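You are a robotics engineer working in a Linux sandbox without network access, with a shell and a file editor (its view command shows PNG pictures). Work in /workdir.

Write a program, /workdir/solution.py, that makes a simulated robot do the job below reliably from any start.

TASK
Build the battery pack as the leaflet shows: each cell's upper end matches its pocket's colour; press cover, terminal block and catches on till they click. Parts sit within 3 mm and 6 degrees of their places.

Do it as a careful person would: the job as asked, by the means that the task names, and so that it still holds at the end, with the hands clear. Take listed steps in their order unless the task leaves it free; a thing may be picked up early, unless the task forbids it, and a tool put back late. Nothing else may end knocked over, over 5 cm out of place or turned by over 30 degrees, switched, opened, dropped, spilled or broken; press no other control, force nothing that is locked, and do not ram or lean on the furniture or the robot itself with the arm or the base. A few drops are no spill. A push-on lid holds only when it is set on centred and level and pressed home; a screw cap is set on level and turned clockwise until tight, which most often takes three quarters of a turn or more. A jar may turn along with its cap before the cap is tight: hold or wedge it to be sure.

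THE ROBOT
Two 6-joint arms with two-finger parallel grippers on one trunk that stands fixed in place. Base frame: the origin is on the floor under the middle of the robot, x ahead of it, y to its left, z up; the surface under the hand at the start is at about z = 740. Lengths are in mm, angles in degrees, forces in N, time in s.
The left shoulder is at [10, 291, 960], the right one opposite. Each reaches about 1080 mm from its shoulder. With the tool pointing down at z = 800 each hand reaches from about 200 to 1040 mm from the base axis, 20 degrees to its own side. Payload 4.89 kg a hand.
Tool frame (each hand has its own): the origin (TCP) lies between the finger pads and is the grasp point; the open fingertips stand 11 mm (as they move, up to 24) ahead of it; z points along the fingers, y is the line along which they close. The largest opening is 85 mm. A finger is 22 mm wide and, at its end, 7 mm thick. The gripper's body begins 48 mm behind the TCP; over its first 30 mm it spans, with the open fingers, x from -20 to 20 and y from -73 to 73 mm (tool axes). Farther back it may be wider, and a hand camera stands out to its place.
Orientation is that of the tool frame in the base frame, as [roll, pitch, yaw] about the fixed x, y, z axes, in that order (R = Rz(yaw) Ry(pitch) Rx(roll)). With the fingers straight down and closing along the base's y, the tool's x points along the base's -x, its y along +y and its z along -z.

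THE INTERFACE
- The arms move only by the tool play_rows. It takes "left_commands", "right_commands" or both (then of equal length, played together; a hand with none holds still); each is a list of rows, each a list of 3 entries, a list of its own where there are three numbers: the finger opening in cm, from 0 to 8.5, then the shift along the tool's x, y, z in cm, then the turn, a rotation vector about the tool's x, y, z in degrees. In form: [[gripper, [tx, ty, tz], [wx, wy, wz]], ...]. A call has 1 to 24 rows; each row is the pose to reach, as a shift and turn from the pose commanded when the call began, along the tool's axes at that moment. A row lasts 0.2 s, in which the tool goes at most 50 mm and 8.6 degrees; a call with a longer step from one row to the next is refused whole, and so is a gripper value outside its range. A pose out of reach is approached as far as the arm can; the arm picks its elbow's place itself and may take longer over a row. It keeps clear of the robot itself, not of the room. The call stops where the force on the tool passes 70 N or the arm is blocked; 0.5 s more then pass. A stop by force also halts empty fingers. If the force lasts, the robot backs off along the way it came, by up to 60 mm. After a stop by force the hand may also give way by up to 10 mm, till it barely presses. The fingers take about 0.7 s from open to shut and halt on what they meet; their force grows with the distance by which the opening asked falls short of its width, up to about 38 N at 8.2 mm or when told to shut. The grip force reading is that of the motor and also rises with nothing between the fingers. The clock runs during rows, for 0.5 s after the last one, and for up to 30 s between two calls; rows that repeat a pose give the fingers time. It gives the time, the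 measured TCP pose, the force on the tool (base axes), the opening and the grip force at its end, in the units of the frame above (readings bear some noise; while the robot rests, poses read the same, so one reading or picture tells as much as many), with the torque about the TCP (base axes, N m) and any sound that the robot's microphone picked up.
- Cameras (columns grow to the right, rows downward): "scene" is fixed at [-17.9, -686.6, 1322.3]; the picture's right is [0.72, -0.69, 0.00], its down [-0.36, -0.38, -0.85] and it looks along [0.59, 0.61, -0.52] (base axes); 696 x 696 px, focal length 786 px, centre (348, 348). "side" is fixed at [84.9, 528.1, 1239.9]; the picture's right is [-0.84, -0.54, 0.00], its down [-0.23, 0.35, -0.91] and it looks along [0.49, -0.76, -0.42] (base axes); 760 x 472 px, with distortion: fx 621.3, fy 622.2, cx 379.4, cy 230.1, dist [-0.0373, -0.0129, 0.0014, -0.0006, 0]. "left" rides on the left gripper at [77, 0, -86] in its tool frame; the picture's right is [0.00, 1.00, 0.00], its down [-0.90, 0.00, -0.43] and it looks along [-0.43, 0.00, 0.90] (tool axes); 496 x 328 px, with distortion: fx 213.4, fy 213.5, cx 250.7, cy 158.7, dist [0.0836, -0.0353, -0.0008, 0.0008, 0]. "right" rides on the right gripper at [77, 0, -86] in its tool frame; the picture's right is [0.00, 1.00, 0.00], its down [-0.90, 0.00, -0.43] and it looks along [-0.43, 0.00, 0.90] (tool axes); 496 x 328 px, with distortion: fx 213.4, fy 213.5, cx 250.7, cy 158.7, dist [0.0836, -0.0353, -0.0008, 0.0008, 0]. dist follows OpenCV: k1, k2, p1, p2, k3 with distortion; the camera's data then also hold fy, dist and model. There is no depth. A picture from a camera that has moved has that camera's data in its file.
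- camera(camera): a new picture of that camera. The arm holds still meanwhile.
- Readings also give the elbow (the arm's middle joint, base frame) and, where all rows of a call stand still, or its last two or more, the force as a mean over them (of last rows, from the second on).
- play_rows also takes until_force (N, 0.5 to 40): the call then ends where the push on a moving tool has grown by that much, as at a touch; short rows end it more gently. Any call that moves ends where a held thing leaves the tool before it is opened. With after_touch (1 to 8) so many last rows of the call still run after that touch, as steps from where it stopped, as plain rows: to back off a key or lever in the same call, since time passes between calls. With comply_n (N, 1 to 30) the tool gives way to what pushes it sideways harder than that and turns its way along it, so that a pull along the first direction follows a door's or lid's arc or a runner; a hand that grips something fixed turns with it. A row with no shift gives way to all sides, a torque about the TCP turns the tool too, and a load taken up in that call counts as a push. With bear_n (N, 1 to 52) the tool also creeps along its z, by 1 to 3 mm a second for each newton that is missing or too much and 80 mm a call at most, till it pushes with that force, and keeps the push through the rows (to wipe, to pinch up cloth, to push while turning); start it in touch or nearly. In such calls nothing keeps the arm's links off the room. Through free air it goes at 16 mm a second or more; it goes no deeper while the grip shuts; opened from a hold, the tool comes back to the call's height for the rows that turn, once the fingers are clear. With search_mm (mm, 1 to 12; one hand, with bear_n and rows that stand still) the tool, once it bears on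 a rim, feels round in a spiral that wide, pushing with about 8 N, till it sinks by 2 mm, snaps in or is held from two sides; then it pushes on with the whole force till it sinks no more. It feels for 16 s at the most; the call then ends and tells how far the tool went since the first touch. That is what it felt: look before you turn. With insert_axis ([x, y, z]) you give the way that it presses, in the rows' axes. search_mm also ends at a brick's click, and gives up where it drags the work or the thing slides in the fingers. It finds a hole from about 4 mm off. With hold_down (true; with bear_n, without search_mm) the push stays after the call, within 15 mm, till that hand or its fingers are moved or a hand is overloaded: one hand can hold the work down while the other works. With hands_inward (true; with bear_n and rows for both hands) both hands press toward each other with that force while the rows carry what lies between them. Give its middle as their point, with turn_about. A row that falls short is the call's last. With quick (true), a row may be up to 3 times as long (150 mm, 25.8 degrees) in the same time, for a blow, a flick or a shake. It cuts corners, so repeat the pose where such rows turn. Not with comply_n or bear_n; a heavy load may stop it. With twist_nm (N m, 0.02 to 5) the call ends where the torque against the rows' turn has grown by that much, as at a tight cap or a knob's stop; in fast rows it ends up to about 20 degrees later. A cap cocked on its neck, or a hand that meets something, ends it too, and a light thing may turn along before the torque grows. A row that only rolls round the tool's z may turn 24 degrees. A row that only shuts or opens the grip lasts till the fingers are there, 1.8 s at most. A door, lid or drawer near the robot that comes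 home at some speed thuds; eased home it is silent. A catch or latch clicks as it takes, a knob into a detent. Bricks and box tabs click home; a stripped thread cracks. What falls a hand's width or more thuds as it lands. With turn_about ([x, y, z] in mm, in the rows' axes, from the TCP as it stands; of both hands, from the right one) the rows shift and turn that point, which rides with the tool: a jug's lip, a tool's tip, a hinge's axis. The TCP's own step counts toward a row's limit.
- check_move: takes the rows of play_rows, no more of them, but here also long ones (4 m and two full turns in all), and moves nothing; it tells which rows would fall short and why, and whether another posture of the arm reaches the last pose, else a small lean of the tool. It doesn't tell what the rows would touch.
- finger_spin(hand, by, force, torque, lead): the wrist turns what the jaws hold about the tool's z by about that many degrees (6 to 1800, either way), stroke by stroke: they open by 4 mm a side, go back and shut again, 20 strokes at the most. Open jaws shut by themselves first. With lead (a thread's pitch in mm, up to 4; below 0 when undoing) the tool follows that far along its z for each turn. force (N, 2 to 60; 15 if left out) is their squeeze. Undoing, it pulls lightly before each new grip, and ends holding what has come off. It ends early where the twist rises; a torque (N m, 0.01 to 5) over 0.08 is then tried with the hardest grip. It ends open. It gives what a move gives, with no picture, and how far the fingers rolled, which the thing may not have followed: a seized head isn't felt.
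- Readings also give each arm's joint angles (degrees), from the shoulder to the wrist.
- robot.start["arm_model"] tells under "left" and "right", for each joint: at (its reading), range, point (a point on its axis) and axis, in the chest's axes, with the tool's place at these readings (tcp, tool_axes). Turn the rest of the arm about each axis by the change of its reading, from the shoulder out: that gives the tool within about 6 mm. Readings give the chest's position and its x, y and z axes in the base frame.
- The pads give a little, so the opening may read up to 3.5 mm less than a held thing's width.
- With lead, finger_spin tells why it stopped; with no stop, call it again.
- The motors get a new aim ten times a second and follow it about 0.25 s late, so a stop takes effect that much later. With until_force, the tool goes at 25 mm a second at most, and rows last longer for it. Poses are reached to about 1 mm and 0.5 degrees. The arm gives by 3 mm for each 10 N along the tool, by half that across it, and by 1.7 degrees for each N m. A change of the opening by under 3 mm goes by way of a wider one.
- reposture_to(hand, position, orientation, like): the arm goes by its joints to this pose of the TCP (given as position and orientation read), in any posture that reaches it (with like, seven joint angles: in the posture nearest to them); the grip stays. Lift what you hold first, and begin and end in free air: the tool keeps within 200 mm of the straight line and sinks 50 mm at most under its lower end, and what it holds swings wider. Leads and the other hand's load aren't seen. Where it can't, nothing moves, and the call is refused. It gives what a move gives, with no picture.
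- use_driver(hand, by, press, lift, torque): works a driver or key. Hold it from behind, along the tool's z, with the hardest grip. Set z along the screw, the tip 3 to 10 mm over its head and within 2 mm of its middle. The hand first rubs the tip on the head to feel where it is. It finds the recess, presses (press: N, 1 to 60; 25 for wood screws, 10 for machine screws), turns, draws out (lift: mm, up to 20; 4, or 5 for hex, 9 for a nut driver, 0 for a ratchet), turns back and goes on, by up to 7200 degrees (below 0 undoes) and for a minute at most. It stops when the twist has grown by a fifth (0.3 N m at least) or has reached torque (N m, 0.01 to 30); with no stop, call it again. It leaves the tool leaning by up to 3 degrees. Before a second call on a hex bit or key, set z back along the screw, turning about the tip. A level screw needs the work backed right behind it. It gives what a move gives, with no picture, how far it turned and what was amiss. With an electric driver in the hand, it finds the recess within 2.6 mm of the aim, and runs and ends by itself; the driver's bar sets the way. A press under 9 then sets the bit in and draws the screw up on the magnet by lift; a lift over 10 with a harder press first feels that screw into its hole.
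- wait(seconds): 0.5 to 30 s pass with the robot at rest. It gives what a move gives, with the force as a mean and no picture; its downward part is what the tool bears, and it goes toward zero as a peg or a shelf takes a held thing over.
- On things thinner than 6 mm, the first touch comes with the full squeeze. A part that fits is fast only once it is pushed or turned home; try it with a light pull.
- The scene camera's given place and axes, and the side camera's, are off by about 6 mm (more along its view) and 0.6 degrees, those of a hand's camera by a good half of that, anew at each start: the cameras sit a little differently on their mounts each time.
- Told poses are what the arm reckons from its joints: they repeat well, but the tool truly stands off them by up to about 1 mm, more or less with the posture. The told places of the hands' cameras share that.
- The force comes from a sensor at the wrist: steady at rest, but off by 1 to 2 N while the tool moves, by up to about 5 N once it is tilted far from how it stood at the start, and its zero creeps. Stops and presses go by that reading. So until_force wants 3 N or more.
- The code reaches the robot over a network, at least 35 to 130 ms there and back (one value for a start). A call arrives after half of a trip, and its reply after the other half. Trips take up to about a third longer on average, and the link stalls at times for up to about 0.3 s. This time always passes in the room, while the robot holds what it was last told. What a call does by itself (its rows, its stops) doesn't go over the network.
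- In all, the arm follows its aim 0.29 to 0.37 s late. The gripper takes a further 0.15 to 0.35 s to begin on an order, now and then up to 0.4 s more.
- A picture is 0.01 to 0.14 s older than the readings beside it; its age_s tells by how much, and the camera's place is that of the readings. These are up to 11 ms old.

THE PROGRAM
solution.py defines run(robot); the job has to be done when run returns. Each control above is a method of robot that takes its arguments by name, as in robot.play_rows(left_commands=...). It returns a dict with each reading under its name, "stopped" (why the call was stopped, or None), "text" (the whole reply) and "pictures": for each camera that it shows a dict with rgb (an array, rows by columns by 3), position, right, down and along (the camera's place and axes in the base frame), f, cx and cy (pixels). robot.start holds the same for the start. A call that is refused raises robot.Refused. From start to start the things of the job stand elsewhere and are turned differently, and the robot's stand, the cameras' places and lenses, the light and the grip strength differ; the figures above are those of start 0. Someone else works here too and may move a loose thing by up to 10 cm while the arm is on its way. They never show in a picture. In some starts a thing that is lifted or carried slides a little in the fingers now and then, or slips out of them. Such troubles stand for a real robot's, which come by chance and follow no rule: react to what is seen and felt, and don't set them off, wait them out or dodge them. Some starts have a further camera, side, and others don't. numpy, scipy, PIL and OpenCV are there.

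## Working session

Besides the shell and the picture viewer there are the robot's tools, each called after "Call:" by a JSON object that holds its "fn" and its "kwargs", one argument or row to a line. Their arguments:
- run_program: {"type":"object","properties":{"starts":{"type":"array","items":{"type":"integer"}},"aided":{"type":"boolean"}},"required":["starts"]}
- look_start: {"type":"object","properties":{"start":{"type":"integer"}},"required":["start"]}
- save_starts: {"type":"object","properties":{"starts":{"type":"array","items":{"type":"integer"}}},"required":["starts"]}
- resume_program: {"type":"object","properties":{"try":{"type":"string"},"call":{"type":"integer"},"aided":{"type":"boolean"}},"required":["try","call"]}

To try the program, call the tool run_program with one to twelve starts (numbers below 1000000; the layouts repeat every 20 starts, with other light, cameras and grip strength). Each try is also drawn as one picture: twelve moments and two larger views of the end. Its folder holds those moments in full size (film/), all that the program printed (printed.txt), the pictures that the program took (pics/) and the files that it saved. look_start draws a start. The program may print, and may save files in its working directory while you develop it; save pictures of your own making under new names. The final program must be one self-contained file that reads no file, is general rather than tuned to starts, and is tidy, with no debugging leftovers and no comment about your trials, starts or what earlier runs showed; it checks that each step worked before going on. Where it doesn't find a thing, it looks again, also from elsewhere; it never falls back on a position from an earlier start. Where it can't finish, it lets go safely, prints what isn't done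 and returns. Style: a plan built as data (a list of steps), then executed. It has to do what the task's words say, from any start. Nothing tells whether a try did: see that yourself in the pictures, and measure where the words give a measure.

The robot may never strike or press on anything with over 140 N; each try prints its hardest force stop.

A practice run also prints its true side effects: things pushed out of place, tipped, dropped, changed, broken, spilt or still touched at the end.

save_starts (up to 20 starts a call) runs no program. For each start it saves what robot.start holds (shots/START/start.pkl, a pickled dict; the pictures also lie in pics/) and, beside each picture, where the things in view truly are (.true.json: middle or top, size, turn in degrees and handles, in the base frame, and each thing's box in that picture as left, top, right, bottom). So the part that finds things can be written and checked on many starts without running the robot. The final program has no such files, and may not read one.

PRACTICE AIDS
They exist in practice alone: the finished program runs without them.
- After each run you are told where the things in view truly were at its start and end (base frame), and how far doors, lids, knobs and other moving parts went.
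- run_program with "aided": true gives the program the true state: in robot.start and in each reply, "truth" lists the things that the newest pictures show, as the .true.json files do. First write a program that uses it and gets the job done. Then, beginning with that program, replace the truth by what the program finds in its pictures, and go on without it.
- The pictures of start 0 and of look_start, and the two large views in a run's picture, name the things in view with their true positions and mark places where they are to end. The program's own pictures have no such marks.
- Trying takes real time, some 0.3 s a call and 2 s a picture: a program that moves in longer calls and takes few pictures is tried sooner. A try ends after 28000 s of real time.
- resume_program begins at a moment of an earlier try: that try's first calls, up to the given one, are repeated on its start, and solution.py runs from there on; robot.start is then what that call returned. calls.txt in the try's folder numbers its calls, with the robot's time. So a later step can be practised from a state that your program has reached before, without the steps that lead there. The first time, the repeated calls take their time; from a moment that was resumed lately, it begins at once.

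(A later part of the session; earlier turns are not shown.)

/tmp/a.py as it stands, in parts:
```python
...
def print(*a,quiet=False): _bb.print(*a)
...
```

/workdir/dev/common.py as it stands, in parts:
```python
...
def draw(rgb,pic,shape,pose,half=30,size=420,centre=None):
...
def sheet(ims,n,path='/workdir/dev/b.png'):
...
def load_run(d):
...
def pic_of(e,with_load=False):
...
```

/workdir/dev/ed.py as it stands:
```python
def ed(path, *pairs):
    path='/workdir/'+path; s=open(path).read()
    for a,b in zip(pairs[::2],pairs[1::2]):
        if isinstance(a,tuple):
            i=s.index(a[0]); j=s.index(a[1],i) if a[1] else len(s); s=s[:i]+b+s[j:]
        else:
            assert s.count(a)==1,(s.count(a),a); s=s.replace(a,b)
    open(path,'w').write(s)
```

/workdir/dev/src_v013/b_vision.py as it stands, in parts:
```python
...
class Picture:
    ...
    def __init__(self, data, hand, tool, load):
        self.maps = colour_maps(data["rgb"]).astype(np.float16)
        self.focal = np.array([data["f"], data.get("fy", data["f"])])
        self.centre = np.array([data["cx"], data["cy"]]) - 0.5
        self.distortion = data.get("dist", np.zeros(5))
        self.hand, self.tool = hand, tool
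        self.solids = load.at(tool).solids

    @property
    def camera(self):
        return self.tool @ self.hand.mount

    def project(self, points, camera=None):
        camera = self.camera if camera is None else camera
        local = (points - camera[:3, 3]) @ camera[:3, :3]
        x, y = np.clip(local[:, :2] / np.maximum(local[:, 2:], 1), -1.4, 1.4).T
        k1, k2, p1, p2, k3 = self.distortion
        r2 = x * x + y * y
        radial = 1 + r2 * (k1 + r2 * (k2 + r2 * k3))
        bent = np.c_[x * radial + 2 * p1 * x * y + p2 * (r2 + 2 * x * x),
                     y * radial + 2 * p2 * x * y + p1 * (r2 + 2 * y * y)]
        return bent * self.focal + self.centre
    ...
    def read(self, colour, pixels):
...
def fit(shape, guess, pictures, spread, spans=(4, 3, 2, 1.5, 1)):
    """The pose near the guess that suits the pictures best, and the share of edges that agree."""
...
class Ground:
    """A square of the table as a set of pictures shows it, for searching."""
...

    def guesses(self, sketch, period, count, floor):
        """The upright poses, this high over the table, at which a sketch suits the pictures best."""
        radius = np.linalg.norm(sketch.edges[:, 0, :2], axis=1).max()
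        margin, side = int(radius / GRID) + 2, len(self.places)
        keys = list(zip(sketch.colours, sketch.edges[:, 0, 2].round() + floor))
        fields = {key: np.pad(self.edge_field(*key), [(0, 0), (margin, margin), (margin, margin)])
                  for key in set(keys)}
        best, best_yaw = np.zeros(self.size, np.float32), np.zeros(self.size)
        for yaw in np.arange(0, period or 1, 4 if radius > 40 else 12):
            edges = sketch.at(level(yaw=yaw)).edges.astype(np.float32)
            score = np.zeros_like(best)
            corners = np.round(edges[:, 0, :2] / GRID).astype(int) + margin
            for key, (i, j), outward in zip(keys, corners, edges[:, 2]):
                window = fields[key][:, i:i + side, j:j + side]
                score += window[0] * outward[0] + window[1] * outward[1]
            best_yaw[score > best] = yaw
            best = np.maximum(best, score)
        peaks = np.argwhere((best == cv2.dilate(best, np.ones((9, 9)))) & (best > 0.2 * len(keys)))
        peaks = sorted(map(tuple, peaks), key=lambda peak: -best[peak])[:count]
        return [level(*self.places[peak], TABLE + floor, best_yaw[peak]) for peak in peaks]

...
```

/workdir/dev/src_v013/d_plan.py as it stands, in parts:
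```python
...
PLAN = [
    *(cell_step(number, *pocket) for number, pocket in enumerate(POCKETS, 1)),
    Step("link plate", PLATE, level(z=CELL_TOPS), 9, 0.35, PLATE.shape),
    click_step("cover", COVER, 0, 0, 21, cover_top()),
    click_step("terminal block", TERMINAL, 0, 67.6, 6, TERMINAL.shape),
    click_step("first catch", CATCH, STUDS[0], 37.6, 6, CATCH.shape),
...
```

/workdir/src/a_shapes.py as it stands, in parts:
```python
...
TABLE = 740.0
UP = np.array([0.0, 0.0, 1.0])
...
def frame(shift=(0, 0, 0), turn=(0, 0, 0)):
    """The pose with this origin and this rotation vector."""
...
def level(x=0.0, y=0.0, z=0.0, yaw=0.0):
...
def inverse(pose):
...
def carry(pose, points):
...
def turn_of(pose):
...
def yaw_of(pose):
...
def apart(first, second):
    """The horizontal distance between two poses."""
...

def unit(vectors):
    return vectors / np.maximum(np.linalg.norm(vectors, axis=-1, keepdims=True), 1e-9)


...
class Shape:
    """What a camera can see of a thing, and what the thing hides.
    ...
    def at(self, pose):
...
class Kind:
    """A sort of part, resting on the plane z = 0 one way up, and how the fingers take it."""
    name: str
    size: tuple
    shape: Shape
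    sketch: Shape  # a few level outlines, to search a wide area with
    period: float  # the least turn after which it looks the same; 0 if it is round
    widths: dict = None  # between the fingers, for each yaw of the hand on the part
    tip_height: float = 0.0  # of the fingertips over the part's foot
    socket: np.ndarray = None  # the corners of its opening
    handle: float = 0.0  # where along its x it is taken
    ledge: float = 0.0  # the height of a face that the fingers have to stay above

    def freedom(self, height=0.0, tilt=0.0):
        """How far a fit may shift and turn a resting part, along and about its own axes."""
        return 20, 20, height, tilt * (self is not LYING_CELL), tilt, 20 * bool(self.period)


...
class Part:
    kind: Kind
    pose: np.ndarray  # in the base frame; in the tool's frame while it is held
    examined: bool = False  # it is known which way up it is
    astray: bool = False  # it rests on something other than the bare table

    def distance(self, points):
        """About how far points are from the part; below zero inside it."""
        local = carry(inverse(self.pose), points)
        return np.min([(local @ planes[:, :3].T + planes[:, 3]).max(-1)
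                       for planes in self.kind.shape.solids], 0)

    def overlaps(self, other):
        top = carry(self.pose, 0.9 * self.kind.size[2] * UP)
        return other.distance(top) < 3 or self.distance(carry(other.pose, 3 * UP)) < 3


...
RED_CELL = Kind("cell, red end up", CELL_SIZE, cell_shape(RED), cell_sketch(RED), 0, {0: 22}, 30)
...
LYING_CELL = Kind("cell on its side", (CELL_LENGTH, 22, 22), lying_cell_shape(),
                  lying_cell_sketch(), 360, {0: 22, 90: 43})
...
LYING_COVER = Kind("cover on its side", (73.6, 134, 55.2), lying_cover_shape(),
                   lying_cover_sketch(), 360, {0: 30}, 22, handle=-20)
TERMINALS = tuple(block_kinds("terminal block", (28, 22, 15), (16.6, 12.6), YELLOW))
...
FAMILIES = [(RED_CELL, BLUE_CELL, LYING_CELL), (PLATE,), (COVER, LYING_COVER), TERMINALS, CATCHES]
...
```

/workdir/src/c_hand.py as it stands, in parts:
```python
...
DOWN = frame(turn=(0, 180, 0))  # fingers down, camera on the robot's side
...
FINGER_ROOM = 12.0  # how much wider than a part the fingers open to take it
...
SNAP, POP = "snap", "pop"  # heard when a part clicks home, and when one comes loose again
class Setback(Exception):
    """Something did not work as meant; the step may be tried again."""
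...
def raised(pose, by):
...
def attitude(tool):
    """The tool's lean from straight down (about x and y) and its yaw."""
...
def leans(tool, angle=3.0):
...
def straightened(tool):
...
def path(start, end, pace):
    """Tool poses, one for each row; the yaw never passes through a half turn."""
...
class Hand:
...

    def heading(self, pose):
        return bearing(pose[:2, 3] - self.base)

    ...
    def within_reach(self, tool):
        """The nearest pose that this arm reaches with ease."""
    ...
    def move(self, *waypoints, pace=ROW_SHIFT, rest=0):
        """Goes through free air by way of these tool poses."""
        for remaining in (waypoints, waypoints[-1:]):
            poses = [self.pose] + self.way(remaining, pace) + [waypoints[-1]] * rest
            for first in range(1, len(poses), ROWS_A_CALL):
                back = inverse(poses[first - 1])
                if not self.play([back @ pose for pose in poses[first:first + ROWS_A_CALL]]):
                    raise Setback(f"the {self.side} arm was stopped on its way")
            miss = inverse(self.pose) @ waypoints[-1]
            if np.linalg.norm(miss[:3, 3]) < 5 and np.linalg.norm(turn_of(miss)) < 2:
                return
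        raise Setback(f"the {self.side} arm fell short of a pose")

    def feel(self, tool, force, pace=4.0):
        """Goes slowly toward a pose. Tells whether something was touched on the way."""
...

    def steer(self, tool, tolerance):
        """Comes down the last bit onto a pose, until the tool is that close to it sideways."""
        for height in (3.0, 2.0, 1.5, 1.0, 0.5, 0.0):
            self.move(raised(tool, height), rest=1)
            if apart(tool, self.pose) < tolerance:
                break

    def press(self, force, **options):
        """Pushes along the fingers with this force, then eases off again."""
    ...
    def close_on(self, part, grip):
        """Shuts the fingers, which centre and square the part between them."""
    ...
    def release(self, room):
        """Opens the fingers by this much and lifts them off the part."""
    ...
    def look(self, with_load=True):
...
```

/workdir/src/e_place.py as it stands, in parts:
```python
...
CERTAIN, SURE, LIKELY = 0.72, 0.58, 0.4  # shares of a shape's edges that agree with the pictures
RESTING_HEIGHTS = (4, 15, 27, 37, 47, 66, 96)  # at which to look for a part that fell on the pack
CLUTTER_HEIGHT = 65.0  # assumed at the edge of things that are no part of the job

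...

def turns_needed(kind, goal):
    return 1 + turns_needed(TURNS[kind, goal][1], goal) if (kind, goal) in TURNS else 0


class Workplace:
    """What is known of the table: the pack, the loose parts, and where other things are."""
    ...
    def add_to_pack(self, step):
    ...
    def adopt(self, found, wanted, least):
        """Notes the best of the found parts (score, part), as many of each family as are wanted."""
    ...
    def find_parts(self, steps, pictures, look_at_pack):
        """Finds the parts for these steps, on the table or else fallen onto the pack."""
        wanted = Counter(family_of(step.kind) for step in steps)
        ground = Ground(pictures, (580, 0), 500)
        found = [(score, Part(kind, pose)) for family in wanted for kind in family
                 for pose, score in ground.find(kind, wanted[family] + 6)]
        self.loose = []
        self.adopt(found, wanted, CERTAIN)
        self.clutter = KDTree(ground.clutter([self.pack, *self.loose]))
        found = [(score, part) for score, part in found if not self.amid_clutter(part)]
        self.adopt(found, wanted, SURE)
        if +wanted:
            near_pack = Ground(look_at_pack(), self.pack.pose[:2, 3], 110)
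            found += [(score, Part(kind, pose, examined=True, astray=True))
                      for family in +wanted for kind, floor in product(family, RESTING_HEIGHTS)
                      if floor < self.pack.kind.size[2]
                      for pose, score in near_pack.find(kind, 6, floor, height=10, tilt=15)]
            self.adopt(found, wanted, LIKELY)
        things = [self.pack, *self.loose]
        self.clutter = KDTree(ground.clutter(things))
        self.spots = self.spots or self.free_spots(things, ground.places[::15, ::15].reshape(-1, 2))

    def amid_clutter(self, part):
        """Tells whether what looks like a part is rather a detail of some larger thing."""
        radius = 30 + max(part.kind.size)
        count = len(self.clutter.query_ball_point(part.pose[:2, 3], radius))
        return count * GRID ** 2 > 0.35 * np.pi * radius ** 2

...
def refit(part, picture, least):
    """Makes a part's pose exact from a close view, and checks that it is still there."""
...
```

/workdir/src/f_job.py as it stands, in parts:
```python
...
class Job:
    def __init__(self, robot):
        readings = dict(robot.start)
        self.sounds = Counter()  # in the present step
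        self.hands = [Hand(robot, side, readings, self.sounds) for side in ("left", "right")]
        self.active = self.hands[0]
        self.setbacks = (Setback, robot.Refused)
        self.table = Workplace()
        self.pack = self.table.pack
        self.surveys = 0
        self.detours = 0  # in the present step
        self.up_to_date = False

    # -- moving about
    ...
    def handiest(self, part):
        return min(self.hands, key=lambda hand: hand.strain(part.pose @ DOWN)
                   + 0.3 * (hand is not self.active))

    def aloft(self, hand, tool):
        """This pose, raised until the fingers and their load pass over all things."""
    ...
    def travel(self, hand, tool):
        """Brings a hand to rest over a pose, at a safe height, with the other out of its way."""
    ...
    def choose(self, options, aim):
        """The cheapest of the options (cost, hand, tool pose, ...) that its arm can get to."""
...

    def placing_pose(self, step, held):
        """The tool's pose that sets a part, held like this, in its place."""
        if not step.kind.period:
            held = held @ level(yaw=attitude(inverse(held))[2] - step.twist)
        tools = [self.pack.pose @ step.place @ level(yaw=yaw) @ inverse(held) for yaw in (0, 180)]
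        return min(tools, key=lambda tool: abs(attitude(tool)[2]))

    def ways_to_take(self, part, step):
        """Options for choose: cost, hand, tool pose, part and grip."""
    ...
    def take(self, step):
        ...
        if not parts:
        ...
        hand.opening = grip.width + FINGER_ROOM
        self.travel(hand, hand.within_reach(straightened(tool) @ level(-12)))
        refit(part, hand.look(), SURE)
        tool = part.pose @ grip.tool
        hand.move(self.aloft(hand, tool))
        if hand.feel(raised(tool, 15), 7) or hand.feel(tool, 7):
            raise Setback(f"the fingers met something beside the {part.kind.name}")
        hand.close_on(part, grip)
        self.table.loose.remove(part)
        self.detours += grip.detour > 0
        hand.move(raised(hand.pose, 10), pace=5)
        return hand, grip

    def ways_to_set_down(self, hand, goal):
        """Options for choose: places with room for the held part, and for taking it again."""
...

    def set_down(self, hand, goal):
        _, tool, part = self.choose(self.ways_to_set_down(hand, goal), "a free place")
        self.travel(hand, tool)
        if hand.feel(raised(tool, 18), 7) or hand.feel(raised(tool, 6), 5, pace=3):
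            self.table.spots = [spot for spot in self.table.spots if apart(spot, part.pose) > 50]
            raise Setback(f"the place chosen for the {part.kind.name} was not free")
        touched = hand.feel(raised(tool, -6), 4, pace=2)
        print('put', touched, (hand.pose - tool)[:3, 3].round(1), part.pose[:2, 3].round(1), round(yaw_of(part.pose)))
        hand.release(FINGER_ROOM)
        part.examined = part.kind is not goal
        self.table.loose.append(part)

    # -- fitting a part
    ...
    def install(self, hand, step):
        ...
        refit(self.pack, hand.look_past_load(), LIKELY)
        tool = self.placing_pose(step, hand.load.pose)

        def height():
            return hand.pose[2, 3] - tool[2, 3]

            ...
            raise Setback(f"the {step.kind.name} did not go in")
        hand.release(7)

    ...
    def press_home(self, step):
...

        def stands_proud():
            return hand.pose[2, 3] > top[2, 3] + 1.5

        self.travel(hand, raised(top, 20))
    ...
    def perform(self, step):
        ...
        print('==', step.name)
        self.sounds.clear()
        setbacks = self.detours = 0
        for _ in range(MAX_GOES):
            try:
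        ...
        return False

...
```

```bash
cd /workdir && cat > dev/around.py <<'E'
import pickle,sys,numpy as np
d,a,b,name=sys.argv[1],int(sys.argv[2]),int(sys.argv[3]),sys.argv[4:]
C=pickle.load(open(f'runs/{d}/calls.pkl','rb'));T=[l.rstrip() for l in open(f'runs/{d}/log.txt')]
for c in C[a-1:b]:
    if c['name']=='play_rows':
        s='left' if 'left_commands' in c['kw'] else 'right';last=c[s+'_position']
        print(c['n'],[x for x in c['by'] if 'play' not in x][-1],s[0],last,c[s+'_orientation'],c[s+'_ft_force'],c[s+'_finger_gap'])
    elif c['name']=='camera':
        for t in c.get('truth') or []:
            if any(k in t['name'] for k in name) and ('cell' not in t['name'] or t['centre'][2]>770 or np.hypot(*(np.array(t['centre'])-last)[:2])<20): print('      ',t['name'],t['centre'],t['yaw'],t['tilt'])
    for l in T:
        if l[:4].strip()==str(c['n']): print('   ',l[5:120])
E
python3 dev/around.py 015_start15 300 318 shell cell; python3 dev/around.py 015_start19 548 565 shell plate
```

```text
300 move l [596.4, -26.3, 828.3] [-179.6, -0.2, 166.3] [0.1, -0.9, 0.0] 28.8
301 move l [615.9, -31.9, 853.9] [-180.0, 0.1, 166.3] [0.3, -1.0, 0.5] 28.8
       battery shell [622.0, -13.0, 767.0] -178.0 0
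       battery cell [622.0, -26.0, 765.0] 58.0 180
    check 0.89 [ 0.2 -0.1]
    == cell 5
    chose the part 0.1 left [659. 173. 794.] [ 0. -0.  0.]
304 move l [671.6, 173.4, 855.1] [179.8, 0.0, 179.7] [-0.6, -0.4, -0.4] 33.6
       battery shell [622.0, -13.0, 767.0] -178.0 0
       battery cell [659.0, 174.0, 761.0] 85.0 180
    pick 0.95 [659. 173.] 0.4 left cell, blue end up
306 move l [659.5, 173.1, 854.7] [179.8, 0.0, -179.8] [-0.1, 0.1, 0.4] 33.6
307 feel l [658.9, 173.1, 809.3] [179.8, 0.0, -179.8] [-0.9, 0.5, 0.9] 33.6
308 feel l [659.1, 172.9, 794.1] [-179.5, 0.2, 179.7] [0.4, 0.0, 0.1] 33.6
309 set_fingers l [659.1, 173.0, 794.3] [-179.5, 0.2, 179.7] [-0.1, 0.2, 1.0] 22.0
310 move l [659.1, 173.2, 804.3] [-179.5, 0.2, 179.7] [-0.3, -0.9, -0.8] 22.0
    chose the pack -133.26 left [574.  67. 884.] [ 0. -0. 16.]
312 move l [573.4, 66.0, 883.8] [179.9, -0.2, -163.8] [-0.5, -0.8, -0.9] 22.0
       battery shell [622.0, -13.0, 767.0] -178.0 0
       battery cell [573.0, 67.0, 851.0] 101.0 180
    held 0.94 0.2 22.0
    pack 0.8 [622. -13.] 1.6 left pack
314 move l [569.8, -28.1, 883.9] [179.8, -0.2, -163.8] [0.2, -0.3, -1.1] 22.0
315 feel l [568.9, -28.0, 831.2] [-179.8, 0.2, -163.8] [0.1, 0.2, -0.4] 22.0
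316 move l [568.6, -29.0, 827.2] [-179.8, 0.2, -163.8] [0.4, -0.5, -0.3] 22.0
317 feel l [569.1, -28.6, 819.4] [-179.9, 0.2, -163.8] [0.3, -0.3, 0.1] 22.0
    down True [ 0.5 -0.2 21.3] 0
    cell 5: the cell, blue end up did not go in
318 move l [568.6, -28.7, 854.6] [179.8, -0.1, -163.8] [-0.1, -0.3, -1.2] 22.0
       battery shell [512.0, 13.0, 767.0] -90.0 0
       link plate [505.0, -130.0, 747.0] -160.0 0
    check 0.06 [1.2 9.1]
    found catch 0.91 [387. -27. 740.] [0. 0.]
    found link plate 0.9 [ 504. -130.  740.] [0. 0.]
    found catch 0.87 [622.  -6. 740.] [0. 0.]
    found cover 0.83 [ 345. -129.  740.] [0. 0.]
    found terminal block 0.82 [ 680. -231.  740.] [0. 0.]
    chose the part 0.09 right [ 504. -130.  768.] [ 0. -0. 20.]
550 move r [516.3, -126.2, 854.7] [-180.0, 0.2, -160.1] [-1.4, -1.0, -0.7] 25.6
       battery shell [512.0, 13.0, 767.0] -90.0 0
       link plate [505.0, -130.0, 747.0] -160.0 0
    pick 0.97 [ 504. -130.] 1.1 right link plate
552 move r [505.8, -129.7, 854.3] [180.0, -0.4, -160.1] [-0.9, -0.3, -0.6] 25.6
553 feel r [505.7, -129.4, 783.3] [180.0, -0.1, -160.4] [-1.5, -1.2, -0.4] 25.6
554 feel r [504.9, -129.4, 768.2] [180.0, 0.0, -160.4] [-1.0, -1.5, -1.0] 25.6
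555 set_fingers r [504.9, -129.7, 768.1] [180.0, 0.0, -160.4] [-0.4, -2.1, -0.5] 14.1
556 move r [504.6, -129.6, 778.1] [180.0, 0.0, -160.4] [-1.3, -1.4, -1.5] 14.1
    chose the pack -85.16 right [422.  12. 858.] [ 0. -0. 90.]
558 move r [421.3, 11.9, 858.2] [-179.8, 0.1, -89.9] [-1.0, -1.9, -0.3] 14.1
       battery shell [512.0, 13.0, 767.0] -90.0 0
       link plate [421.0, 12.0, 837.0] -90.0 0
    held 0.82 -1.0 14.1
    pack 0.88 [512.  13.] 0.9 right pack
560 move r [500.8, 13.1, 858.3] [179.7, -0.1, 114.1] [-1.8, -0.9, -0.6] 14.1
561 move r [512.8, 13.7, 858.4] [179.9, 0.1, 90.6] [-1.4, -1.3, -0.8] 14.1
562 feel r [512.7, 14.2, 832.8] [180.0, 0.1, 90.2] [-1.2, -0.4, 0.1] 14.1
563 move r [512.9, 13.9, 829.9] [180.0, 0.1, 90.2] [-1.4, -1.3, -0.4] 14.1
564 feel r [513.2, 13.6, 820.9] [179.9, -0.2, 90.5] [-1.7, -1.2, -0.9] 14.1
    down True [ 0.4 -0.1  5.7] 0
    link plate: the link plate did not go in
565 move r [512.8, 13.5, 856.4] [179.9, -0.2, 90.5] [-1.3, -1.5, -1.0] 14.1
```

```bash
cd /workdir
cat > dev/strays.py <<'E'
exec(open('/workdir/dev/common.py').read())
def stray_cases(pat=('runs/01[35-9]_*','runs/0[2-9]*')):
    for d in sorted(x for p in pat for x in glob.glob(p)):
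        try: L=load_run(d)
        except Exception: continue
        for i,e in enumerate(L):
            if e['by']=='look_round' and L[i-1]['by']=='is_in_place' and L[i-2]['by']=='survey' and apart(e['tool'],e['pack'])<140 and e['truth']:
                V=[x for x in L[i:i+3] if x['by']=='look_round'];S=L[i-13:i-1]
                T=[t for t in {tuple(t['centre']):t for x in V+S for t in x['truth']}.values() if 'cell' in t['name'] and np.hypot(*(np.array(t['centre'][:2])-e['pack'][:2,3]))<100 and t['centre'][2] not in(751,761)
                   and min([np.linalg.norm((e['pack']@PLAN[k].place)[:3,3]+21*UP-t['centre']) for k in e['done']],default=99)>5]
                if T: yield d,e,V,S,T[0]
if __name__=='__main__':
    ims=[]
    for d,e,V,S,t in stray_cases():
        print(d,e['n'],{k:v for k,v in t.items() if k not in('name','size')},len(V))
        row=[]
        for x in V:
            r,p=pic_of(x);row.append(draw(r,p,Shape(RED_CELL.shape.edges[:1],RED_CELL.shape.colours[:1]),level(),45,260,p.project(np.array([t['centre']]))[0]))
        ims+=row+[row[0]*0]*(3-len(row))
    sheet(ims[:24],6)
E
python3 dev/strays.py
```

```text
runs/013_start10 149 {'centre': [507.0, -82.0, 779.0], 'yaw': 171.0, 'tilt': 33, 'foot_top_z': [754.0, 803.0]} 3
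runs/015_start15 93 {'centre': [621.0, 6.0, 778.0], 'yaw': 35.0, 'tilt': 98, 'foot_top_z': [762.0, 793.0]} 3
runs/015_start15 138 {'centre': [621.0, 6.0, 778.0], 'yaw': 35.0, 'tilt': 98, 'foot_top_z': [762.0, 793.0]} 3
runs/015_start15 561 {'centre': [586.0, 2.0, 775.0], 'yaw': 100.0, 'tilt': 64, 'foot_top_z': [751.0, 798.0]} 3
runs/015_start15 611 {'centre': [587.0, 8.0, 775.0], 'yaw': 97.0, 'tilt': 63, 'foot_top_z': [751.0, 798.0]} 3
runs/015_start7 231 {'centre': [502.0, -27.0, 777.0], 'yaw': 121.0, 'tilt': 63, 'foot_top_z': [753.0, 800.0]} 3
runs/015_start7 285 {'centre': [485.0, -25.0, 776.0], 'yaw': -99.0, 'tilt': 86, 'foot_top_z': [762.0, 790.0]} 3
```

View /workdir/dev/b.png

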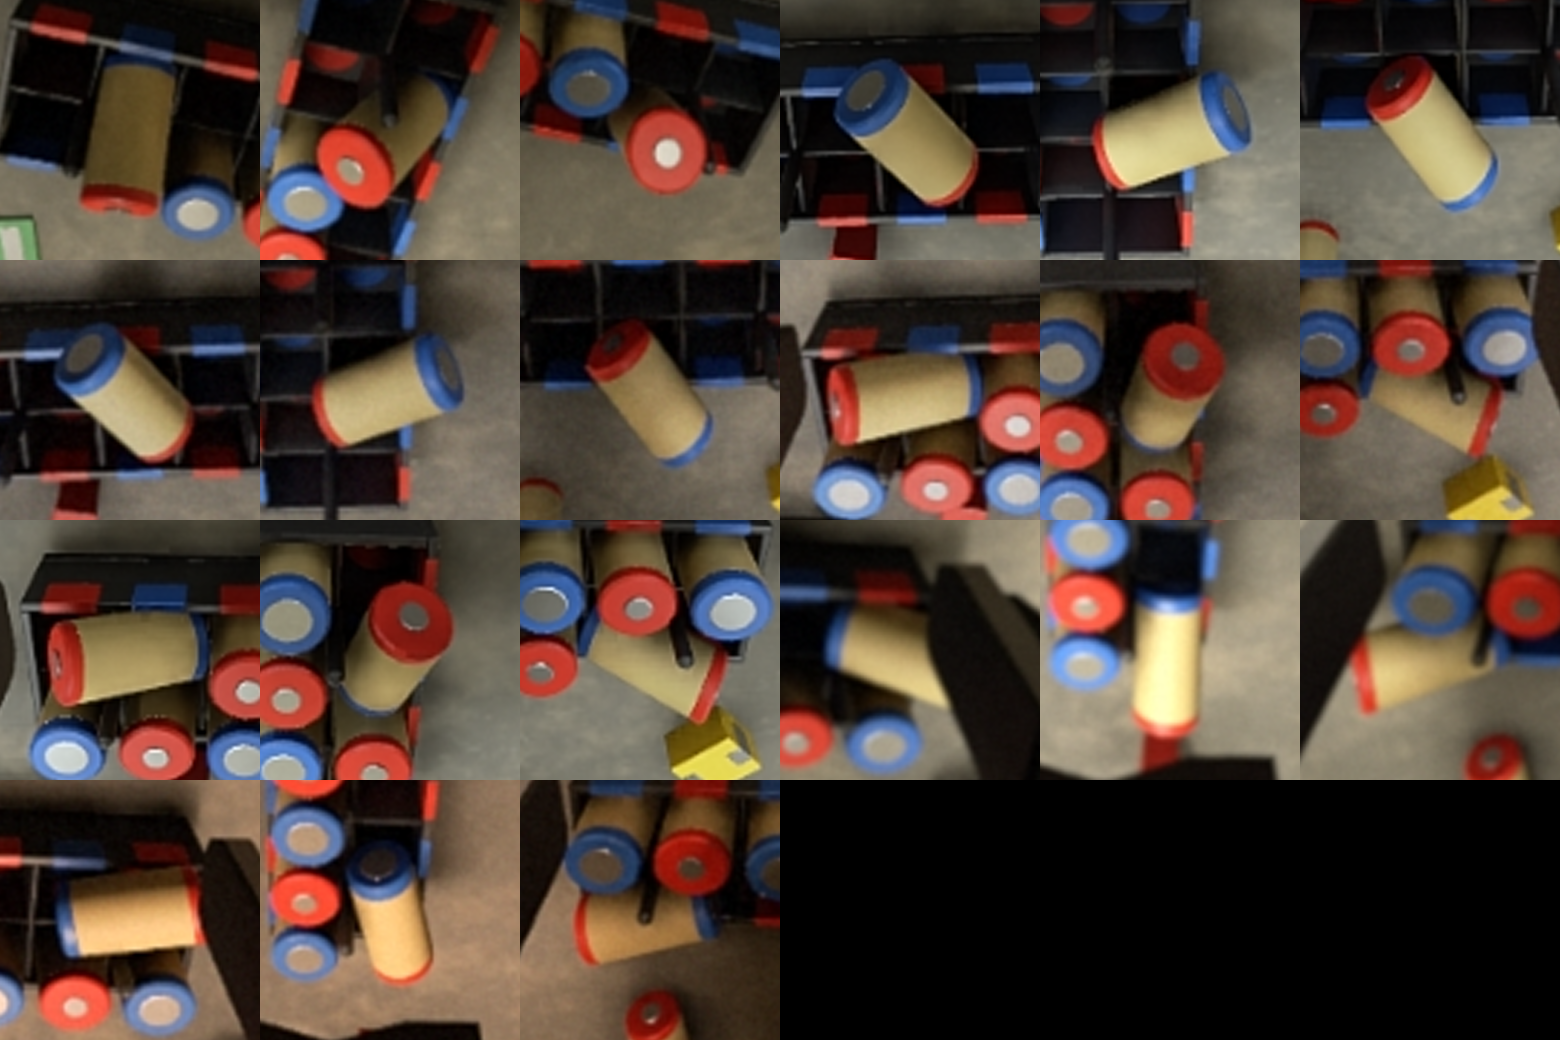

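```bash
cd /workdir && cat > /tmp/e.py <<'E'
import sys;sys.path.insert(0,'/workdir/dev')
from ed import ed
ed('src/a_shapes.py',
'''    ledge: float = 0.0  # the height of a face that the fingers have to stay above
''','''    ledge: float = 0.0  # the height of a face that the fingers have to stay above
    rests: tuple = (level(),)  # its stable poses on a table
''',
"{0: 30}, 22, handle=-20)","{0: 30}, 22, handle=-20,\n                   rests=(level(), frame(turn=(0, -27, 0))))",
"astray: bool = False  # it rests on something other than the bare table\n",
"""
    @property
    def astray(self):
        \"\"\"It is tipped, or rests on something other than the table.\"\"\"
        return self.pose[2, 2] < 0.999 or self.pose[2, 3] > TABLE + 1
""",
"which way up it is\n    \n","which way up it is\n\n")
ed('src/b_vision.py',
('    def guesses(','        radius ='),'''    def guesses(self, kind, rest):
        """The places (score, pose) at which a part, resting like this, might be."""
        sketch, period = kind.sketch.at(rest), kind.period if rest[2, 2] == 1 else 360
''',
'sketch.edges[:, 0, 2].round() + floor))','2 * (sketch.edges[:, 0, 2] / 2).round()))',
('        peaks = sorted(map(tuple','            top = carry'),'''        return [(best[i, j], level(*self.places[i, j], TABLE, best_yaw[i, j]) @ rest)
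                for i, j in peaks]

    def find(self, kind, count, rests=(), **freedom):
        """Fitted poses of parts of this kind with their scores, the best first."""
        guesses = [guess for rest in rests or kind.rests for guess in self.guesses(kind, rest)]
        found = []
        squarish = kind.period and max(kind.size) < 30
        for _, guess in sorted(guesses, key=lambda guess: -guess[0])[:count]:
''')
ed('src/e_place.py',
'''def turns_needed(''','''def chance_rests(kind, highest):
    """How a part may have come to rest on or against a thing of this height."""
    tilts = [(0, 0, 0)] + [(0, angle, 0) for angle in (-54, -27, 27, 54) if kind.period]
    if max(kind.size) > 100:
        tilts += [(-27, 0, 0), (27, 0, 0), (54, 0, 0)]
    middle = kind.size[2] / 2
    return [frame((0, 0, middle + floor), tilt) @ level(z=-middle)
            for floor in np.arange(4, highest + 5, 8) for tilt in tilts]


def turns_needed(''',
('RESTING_HEIGHTS = ','CLUTTER_HEIGHT ='),'',
('            near_pack = Ground(','        things = ['),'''            self.adopt(found + self.strays(+wanted, look_at_pack()), wanted, LIKELY)
''',
'''    def amid_clutter(''','''    def strays(self, families, pictures):
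        """What might be parts of these families on or against the pack, as (score, part)."""
        for picture in pictures:
            picture.solids += self.pack.kind.shape.at(self.pack.pose).solids
        ground, height = Ground(pictures, self.pack.pose[:2, 3], 150), self.pack.kind.size[2]
        return [(score, Part(kind, pose, examined=True)) for family in families for kind in family
                for pose, score in ground.find(kind, 40, chance_rests(kind, height),
                                               height=10, tilt=20)]

    def amid_clutter(''')
E
python3 /tmp/e.py && cat > dev/t_stray.py <<'E'
__name__='x';exec(open('/workdir/dev/strays.py').read())
for d,e,V,S,t in stray_cases(sys.argv[1:] or ('runs/01[35-9]_*','runs/0[2-9]*')):
    w=Workplace();[w.add_to_pack(PLAN[i]) for i in e['done']];w.pack.pose=e['pack'];t0=time.time()
    F=sorted(w.strays(FAMILIES[:1],[pic_of(x)[1] for x in V]),key=lambda x:-x[0]);F=[(s,p,np.linalg.norm(carry(p.pose,p.kind.size[2]/2*UP)-t['centre'])) for s,p in F]
    f=lambda X:[(round(float(s),2),p.kind.name[4:10],round(m),round(np.degrees(np.arccos(p.pose[2,2]))),'X'*int(p.overlaps(w.pack))) for s,p,m in X[:2]]
    print(d[5:],e['n'],t['tilt'],'T',f([x for x in F if x[2]<4]),'F',f([x for x in F if x[2]>=4 and not x[1].overlaps(w.pack)]),round(time.time()-t0))
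E
python3 dev/t_stray.py; cat > /tmp/a.py <<'E'
exec(open('/workdir/dev/common.py').read())
for d in ('015_start16','015_start18'):
    L=load_run('runs/'+d);S=[e for e in L if e['by']=='survey'][-12:]
    g=Ground([pic_of(e)[1] for e in S],(580,0),500);print([t for e in S for t in e['truth'] if 'cover' in t['name']][0])
    print([(carry(p,27.6*UP).round(),round(p[2,2],2),round(s,2)) for p,s in g.find(LYING_COVER,7)[:3]])
E
python3 /tmp/a.py | sed 's/np.float64//g'
```

```text
013_start10 149 33 T [(0.88, ', red ', 2, 29, ''), (0.8, ', red ', 3, 28, '')] F [(0.53, ' on it', 31, 3, ''), (0.4, ' on it', 6, 39, '')] 4
015_start15 93 98 T [(0.87, ' on it', 1, 9, ''), (0.5, ' on it', 1, 12, '')] F [(0.96, ', red ', 147, 0, ''), (0.96, ', red ', 147, 1, '')] 3
015_start15 138 98 T [(0.84, ' on it', 1, 8, ''), (0.83, ' on it', 1, 8, '')] F [(0.89, ', red ', 148, 1, ''), (0.87, ', red ', 148, 1, '')] 3
015_start15 561 64 T [(0.53, ' on it', 1, 26, '')] F [(0.78, ', blue', 123, 1, ''), (0.56, ', red ', 6, 46, '')] 4
015_start15 611 63 T [] F [(0.83, ', blue', 122, 1, ''), (0.57, ', red ', 4, 50, '')] 4
015_start7 231 63 T [] F [(0.88, ', red ', 179, 1, ''), (0.85, ', red ', 179, 1, '')] 3
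015_start7 285 86 T [(0.77, ' on it', 1, 4, '')] F [(0.97, ', red ', 166, 2, ''), (0.97, ', red ', 165, 3, '')] 3
{'name': 'battery cover', 'centre': [578.0, -151.0, 765.0], 'size': [134.0, 55.0, 74.0], 'yaw': -21.0, 'tilt': 116, 'foot_top_z': [724.0, 806.0]}
[(array([ 579., -151.,  765.]), (0.89), (0.92)), (array([ 590., -127.,  768.]), (1.0), (0.44)), (array([ 575., -165.,  768.]), (1.0), (0.41))]
{'name': 'battery cover', 'centre': [393.0, 147.0, 765.0], 'size': [134.0, 55.0, 74.0], 'yaw': -128.0, 'tilt': 116, 'foot_top_z': [724.0, 806.0]}
[(array([394., 148., 764.]), (0.89), (0.93)), (array([405., 139., 768.]), (1.0), (0.51)), (array([373., 164., 768.]), (1.0), (0.5))]
```

```bash
cd /workdir && sed -i 's/ground.find(kind, 40, chance/ground.find(kind, 200, chance/' src/e_place.py && sed -i 's/x\[2\]>=4 and/90>x[2]>=4 and/' dev/t_stray.py && python3 dev/t_stray.py; cat > /tmp/a.py <<'E'
__name__='x';exec(open('/workdir/dev/strays.py').read())
ims=[]
for d,e,V,S,t in stray_cases():
    if t['tilt'] not in(63,64):continue
    w=Workplace();[w.add_to_pack(PLAN[i]) for i in e['done']];w.pack.pose=e['pack']
    P=[pic_of(x) for x in V]
    for r,p in P:p.solids+=w.pack.kind.shape.at(w.pack.pose).solids
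    F=[fit(LYING_CELL.shape,level(*t['centre'],y)@frame(turn=(0,-27,0))@level(z=-11),[p for r,p in P],LYING_CELL.freedom(10,20)) for y in range(0,360,15)]
    q,s=max(F,key=lambda x:x[1]);g=Ground([p for r,p in P],w.pack.pose[:2,3],150)
    G=sorted([x for r in chance_rests(LYING_CELL,54) for x in g.guesses(LYING_CELL,r)],key=lambda x:-x[0])
    print(s,yaw_of(q),[(i,round(x[0],1),(inverse(q)@x[1])[:3,3].round(),turn_of(inverse(q)@x[1]).round()) for i,x in enumerate(G) if np.linalg.norm((x[1]-q)[:3,3])<8][:3],G[0][0],len(G))
    ims+=[draw(r,p,LYING_CELL.shape,q,35,300) for r,p in P]
sheet(ims,3)
E
python3 /tmp/a.py | sed 's/np.float..//g;s/array//g'
```

```text
013_start10 149 33 T [(0.88, ', red ', 2, 29, ''), (0.8, ', red ', 3, 28, '')] F [(0.53, ' on it', 31, 3, ''), (0.48, ' on it', 23, 34, '')] 6
015_start15 93 98 T [(0.87, ' on it', 1, 9, ''), (0.85, ' on it', 1, 9, '')] F [(0.38, ', blue', 29, 25, ''), (0.32, ' on it', 18, 22, '')] 5
015_start15 138 98 T [(0.84, ' on it', 1, 8, ''), (0.83, ' on it', 1, 8, '')] F [(0.38, ', blue', 24, 15, ''), (0.35, ' on it', 42, 25, '')] 5
015_start15 561 64 T [(0.53, ' on it', 1, 26, '')] F [(0.56, ', red ', 6, 46, ''), (0.51, ', red ', 33, 2, '')] 7
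015_start15 611 63 T [(0.57, ' on it', 3, 23, ''), (0.41, ' on it', 1, 21, '')] F [(0.57, ', red ', 4, 50, ''), (0.57, ', red ', 6, 45, '')] 7
015_start7 231 63 T [(0.81, ' on it', 1, 24, ''), (0.73, ' on it', 2, 27, '')] F [(0.47, ', blue', 72, 6, ''), (0.41, ' on it', 27, 7, '')] 6
015_start7 285 86 T [(0.77, ' on it', 1, 4, '')] F [(0.53, ', red ', 81, 5, ''), (0.53, ' on it', 44, 34, '')] 6
0.5983606557377049 171.00483813347742 [(24, (11.7), ([-3., -2.,  4.]), ([-2., 26.,  8.])), (31, (11.2), ([ 0., -0.,  4.]), ([-5., -2., -3.])), (49, (10.5), ([-6., -2., -3.]), ([-5., 25., -4.]))] 14.973027 626
0.8476190476190476 167.7575816487992 [(362, (7.3), ([-1., -4., -4.]), ([-7.,  1., 11.]))] 15.029628 629
0.7692307692307693 -0.944063180919102 [(70, (10.5), ([-1.,  3.,  2.]), ([7., 0., 1.]))] 25.789278 654
```

View /workdir/dev/b.png

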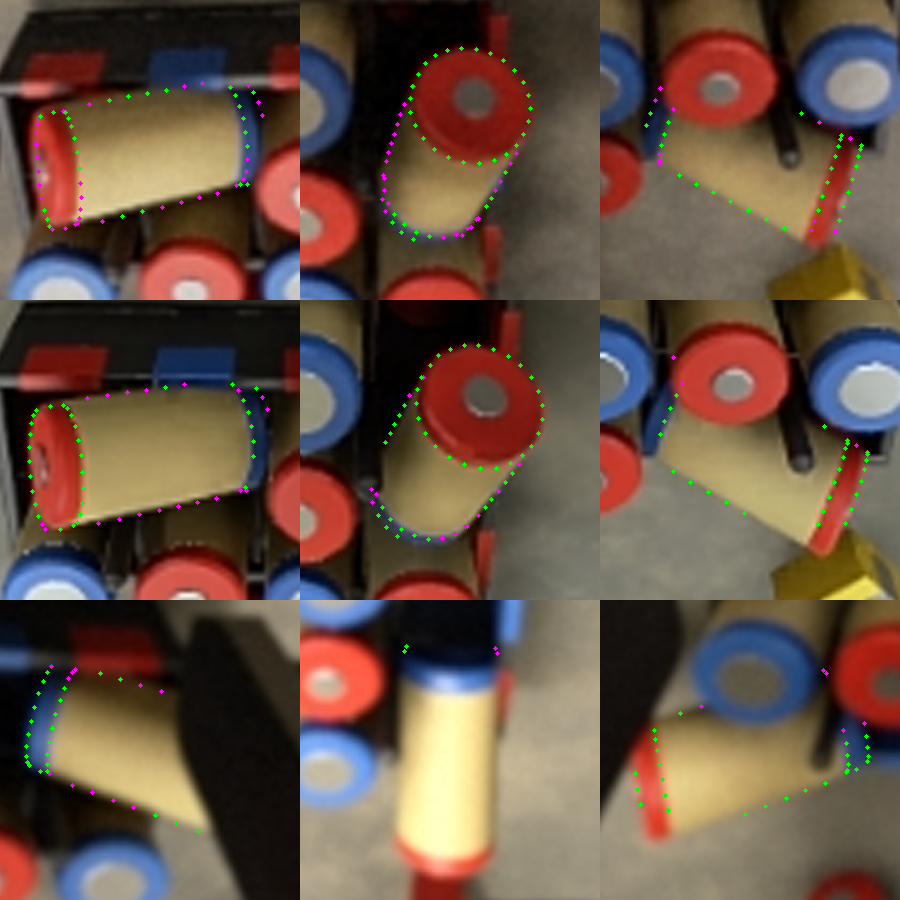

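```bash
cd /workdir && sed 's/for x in V\]/for x in V+S]/' dev/t_stray.py > /tmp/a.py; sed 's/for x in V\]/for x in S]/' dev/t_stray.py > /tmp/b.py; python3 /tmp/a.py > /tmp/a.txt & python3 /tmp/b.py > /tmp/b.txt; wait; cat /tmp/a.txt; echo; cat /tmp/b.txt
```

```text
013_start10 149 33 T [(0.91, ', red ', 2, 28, ''), (0.9, ', red ', 2, 28, '')] F [(0.6, ' on it', 77, 32, ''), (0.6, ' on it', 52, 33, '')] 24
015_start15 93 98 T [(0.79, ' on it', 1, 8, ''), (0.78, ' on it', 1, 8, '')] F [(0.45, ' on it', 4, 19, ''), (0.43, ' on it', 7, 7, '')] 17
015_start15 138 98 T [(0.68, ' on it', 3, 7, ''), (0.67, ' on it', 3, 7, '')] F [(0.37, ' on it', 37, 4, ''), (0.37, ' on it', 9, 9, '')] 15
015_start15 561 64 T [(0.56, ' on it', 2, 25, ''), (0.56, ' on it', 2, 25, '')] F [(0.67, ', red ', 8, 43, ''), (0.65, ', red ', 11, 34, '')] 36
015_start15 611 63 T [(0.6, ' on it', 1, 26, ''), (0.57, ' on it', 2, 25, '')] F [(0.68, ', red ', 9, 37, ''), (0.66, ', red ', 7, 44, '')] 35
015_start7 231 63 T [(0.87, ' on it', 2, 25, ''), (0.85, ' on it', 2, 25, '')] F [(0.63, ' on it', 5, 39, ''), (0.58, ' on it', 12, 33, '')] 26
015_start7 285 86 T [(0.82, ' on it', 2, 6, ''), (0.8, ' on it', 2, 6, '')] F [(0.59, ' on it', 19, 34, ''), (0.57, ' on it', 69, 36, '')] 28

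013_start10 149 33 T [(0.96, ', red ', 3, 26, ''), (0.94, ', red ', 3, 27, '')] F [(0.69, ', red ', 15, 8, ''), (0.67, ' on it', 77, 32, '')] 20
015_start15 93 98 T [(0.79, ' on it', 2, 8, ''), (0.78, ' on it', 2, 7, '')] F [(0.5, ' on it', 61, 11, ''), (0.48, ' on it', 9, 6, '')] 15
015_start15 138 98 T [(0.7, ' on it', 3, 7, ''), (0.67, ' on it', 3, 9, '')] F [(0.61, ' on it', 7, 0, ''), (0.57, ' on it', 8, 2, '')] 13
015_start15 561 64 T [(0.68, ' on it', 2, 27, ''), (0.6, ' on it', 2, 24, '')] F [(0.75, ', red ', 10, 39, ''), (0.69, ', red ', 14, 26, '')] 29
015_start15 611 63 T [(0.63, ' on it', 2, 25, ''), (0.61, ' on it', 2, 26, '')] F [(0.72, ', red ', 11, 32, ''), (0.69, ', red ', 11, 32, '')] 29
015_start7 231 63 T [(0.87, ' on it', 2, 25, ''), (0.86, ' on it', 2, 25, '')] F [(0.65, ' on it', 33, 35, ''), (0.63, ' on it', 5, 39, '')] 20
015_start7 285 86 T [(0.82, ' on it', 2, 6, ''), (0.82, ' on it', 2, 6, '')] F [(0.65, ' on it', 69, 34, ''), (0.58, ' on it', 19, 34, '')] 22
```

```bash
cd /workdir && cat > /tmp/e.py <<'E'
import sys;sys.path.insert(0,'/workdir/dev')
from ed import ed
ed('src/e_place.py',
'self.strays(+wanted, look_at_pack())','self.strays(+wanted, pictures, look_at_pack())',
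('    def strays(','    def amid_clutter('),'''    def strays(self, families, from_above, close):
        """What might be parts of these families on or against the pack, as (score, part)."""
        for picture in from_above + close:
            picture.solids += self.pack.kind.shape.at(self.pack.pose).solids
        ground, found = Ground(from_above + close, self.pack.pose[:2, 3], 130), []
        for kind in (kind for family in families for kind in family):
            rests = chance_rests(kind, self.pack.kind.size[2])
            for pose, score in ground.find(kind, 100, rests, height=10, tilt=20):
                if score > LIKELY:
                    pose, closely = fit(kind.shape, pose, close, kind.freedom(height=10, tilt=20))
                    found.append(((score + 2 * closely) / 3, Part(kind, pose, examined=True)))
        return found

''')
E
python3 /tmp/e.py; sed -i 's/\[pic_of(x)\[1\] for x in V\]/[pic_of(x)[1] for x in S],[pic_of(x)[1] for x in V]/' dev/t_stray.py; python3 dev/t_stray.py
```

```text
013_start10 149 33 T [(0.89, ', red ', 2, 29, ''), (0.89, ', red ', 2, 29, '')] F [(0.58, ' on it', 53, 32, ''), (0.55, ' on it', 77, 31, '')] 21
015_start15 93 98 T [(0.85, ' on it', 1, 9, ''), (0.84, ' on it', 1, 9, '')] F [] 14
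015_start15 138 98 T [(0.79, ' on it', 2, 8, ''), (0.78, ' on it', 2, 8, '')] F [] 12
015_start15 561 64 T [(0.73, ', red ', 1, 62, ''), (0.73, ', red ', 1, 62, '')] F [(0.44, ' on it', 78, 21, ''), (0.44, ' on it', 78, 20, '')] 30
015_start15 611 63 T [(0.76, ' on it', 1, 27, ''), (0.75, ', red ', 1, 60, '')] F [(0.49, ' on it', 22, 34, ''), (0.48, ', red ', 8, 40, '')] 30
015_start7 231 63 T [(0.79, ' on it', 2, 27, ''), (0.78, ' on it', 2, 27, '')] F [(0.54, ' on it', 6, 18, ''), (0.53, ' on it', 38, 28, '')] 20
015_start7 285 86 T [(0.84, ' on it', 1, 4, ''), (0.83, ' on it', 1, 4, '')] F [(0.58, ' on it', 70, 34, ''), (0.56, ' on it', 20, 33, '')] 21
```

```bash
cd /workdir && cat > /tmp/e.py <<'E'
import sys;sys.path.insert(0,'/workdir/dev')
from ed import ed
ed('src/e_place.py',
('    tilts = [(0, 0, 0)]','    middle = kind.size'),'''    angles = (-42, -24, 24, 42) if kind.period else ()
    tilts = [(0, 0, 0)] + [(0, angle, 0) for angle in angles]
    if max(kind.size) > 100:
        tilts += [(angle, 0, 0) for angle in angles]
''',
'''                    found.append(((score + 2 * closely) / 3, Part(kind, pose, examined=True)))
        return found
''','''                    found.append((0.3 * score + 0.55 * closely, Part(kind, pose, examined=True)))
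        return [(score, part) for score, part in found if not leans(part.pose @ DOWN, 50)]
''')
ed('src/f_job.py',
'''        self.detours = 0  # in the present step
''','''        self.detours = 0  # in the present step
        self.failed_grips = []  # tool poses, in the present step
''',
'''                    + 0.3 * (hand is not self.active))
            yield''','''                    + 0.3 * (hand is not self.active)
                    + 15 * sum(alike(tool, failed, 5, 8) for failed in self.failed_grips))
            yield''',
'''        self.travel(hand, hand.within_reach(straightened(tool) @ level(-12)))
        refit(part, hand.look(), SURE)
        tool = part.pose @ grip.tool
        hand.move(self.aloft(hand, tool))
        if hand.feel(raised(tool, 15), 7) or hand.feel(tool, 7):
            raise Setback(f"the fingers met something beside the {part.kind.name}")
        hand.close_on(part, grip)
''','''        self.travel(hand, hand.within_reach(straightened(tool) @ level(-12)))
        if not part.astray:
            refit(part, hand.look(), SURE)
        tool = part.pose @ grip.tool
        self.failed_grips.append(tool)
        hand.move(self.aloft(hand, tool))
        hand.lower(tool, 7)
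        if hand.height_over(tool) > 5:
            raise Setback(f"the fingers met something beside the {part.kind.name}")
        hand.close_on(part, grip)
        self.failed_grips.pop()
''',
('    def set_down(','        hand.release(FINGER_ROOM)'),'''    def set_down(self, hand, goal):
        """Puts the held part on the table, at a second place if the first is not free."""
        for _ in range(2):
            _, tool, part = self.choose(self.ways_to_set_down(hand, goal), "a free place")
            self.travel(hand, tool)
            hand.lower(raised(tool, -6), 4)
            print('put', (hand.pose - tool)[:3, 3].round(1), part.pose[:2, 3].round(1), round(yaw_of(part.pose)))
            if hand.height_over(tool) < 8:
                break
            self.table.spots = [spot for spot in self.table.spots if apart(spot, part.pose) > 50]
            self.up_to_date = False
''',
'''    def placing_pose(self, step, held):
        """The tool's pose that sets a part, held like this, in its place."""''','''    def placing_pose(self, step, held, best_yaw=0.0):
        """The tool's pose that sets a part, held like this, in its place."""''',
'abs(attitude(tool)[2]))\n\n    def ways_to_take','abs(attitude(tool)[2] - best_yaw))\n\n    def ways_to_take',
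('        tool = self.placing_pose(step, hand.load.pose)\n\n','        hand.release(7)'),'''        tool = self.placing_pose(step, hand.load.pose, attitude(hand.pose)[2])
        snaps = self.sounds[SNAP]

        def is_stuck():
            return hand.height_over(tool) > step.let_go + 3.2 and self.sounds[SNAP] == snaps

        hand.move(self.aloft(hand, tool))
        if hand.feel(raised(tool, step.entry + 9), 6):
            raise Setback(f"the {step.kind.name} met something over the pack")
        hand.steer(raised(tool, step.entry + 2), step.tolerance)
        hand.feel(raised(tool, step.let_go or -3), 4, pace=2)
        print('down', (hand.pose - tool)[:3, 3].round(1), self.sounds[SNAP])
        if is_stuck():
            hand.press(10, search_mm=3)
            print('searched', (hand.pose - tool)[:3, 3].round(1), self.sounds[SNAP])
        if is_stuck():
            raise Setback(f"the {step.kind.name} did not go in")
''',
'''        self.sounds.clear()
''','''        self.sounds.clear()
        self.failed_grips.clear()
''',
'''        def stands_proud():
            return hand.pose[2, 3] > top[2, 3] + 1.5
''','''        def stands_proud():
            return hand.height_over(top) > 1.0
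''')
ed('src/c_hand.py',
'''            miss = inverse(self.pose) @ waypoints[-1]
            if np.linalg.norm(miss[:3, 3]) < 5 and np.linalg.norm(turn_of(miss)) < 2:
''','''            if alike(self.pose, waypoints[-1], 5, 2):
''',
'''    def steer(''','''    def lower(self, tool, force):
        """Goes down to a pose, the last bit gently, unless it touches something before."""
        if not self.feel(raised(tool, 16), 7):
            self.feel(tool, force, pace=force / 2)

    def steer(''',
'''    def heading(''','''    def height_over(self, tool):
        return self.pose[2, 3] - tool[2, 3]

    def heading(''')
ed('src/a_shapes.py','''def unit(''','''def alike(first, second, shift, turn):
    """Tells whether two poses differ by less than this shift and turn."""
    step = inverse(first) @ second
    return np.linalg.norm(step[:3, 3]) < shift and np.linalg.norm(turn_of(step)) < turn


def unit(''')
E
python3 /tmp/e.py; python3 dev/t_stray.py 'runs/015_start15' 'runs/013_start10'; grep -h " down " runs/01[25]*/log.txt | sed 's/[][]/ /g' | awk '{printf "%d ", $(NF-1)+0.5+10}' | tr ' ' '\n' | awk '{print $1-10}' | sort -n | uniq -c | tr '\n' ';'
```

```text
013_start10 149 33 T [(0.76, ', red ', 2, 29, ''), (0.76, ', red ', 2, 29, '')] F [(0.46, ' on it', 77, 31, ''), (0.44, ' on it', 53, 33, '')] 20
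015_start15 93 98 T [(0.71, ' on it', 1, 9, ''), (0.71, ' on it', 1, 9, '')] F [] 14
015_start15 138 98 T [(0.67, ' on it', 2, 8, ''), (0.66, ' on it', 2, 8, '')] F [] 12
015_start15 561 64 T [(0.51, ' on it', 1, 26, ''), (0.48, ' on it', 1, 25, '')] F [(0.38, ' on it', 78, 20, ''), (0.37, ' on it', 78, 20, '')] 32
015_start15 611 63 T [(0.64, ' on it', 1, 27, ''), (0.64, ' on it', 1, 27, '')] F [(0.41, ', red ', 8, 40, ''), (0.41, ' on it', 22, 35, '')] 31
     19 -1;     85 0;      7 1;      1 2;      2 3;      2 4;      1 6;      4 12;     53 13;     10 14;      1 21;      1 26;      1 304;      1 637;      1 1031;      1 1032;      2 1035;      3 1036;      1 1037;
```

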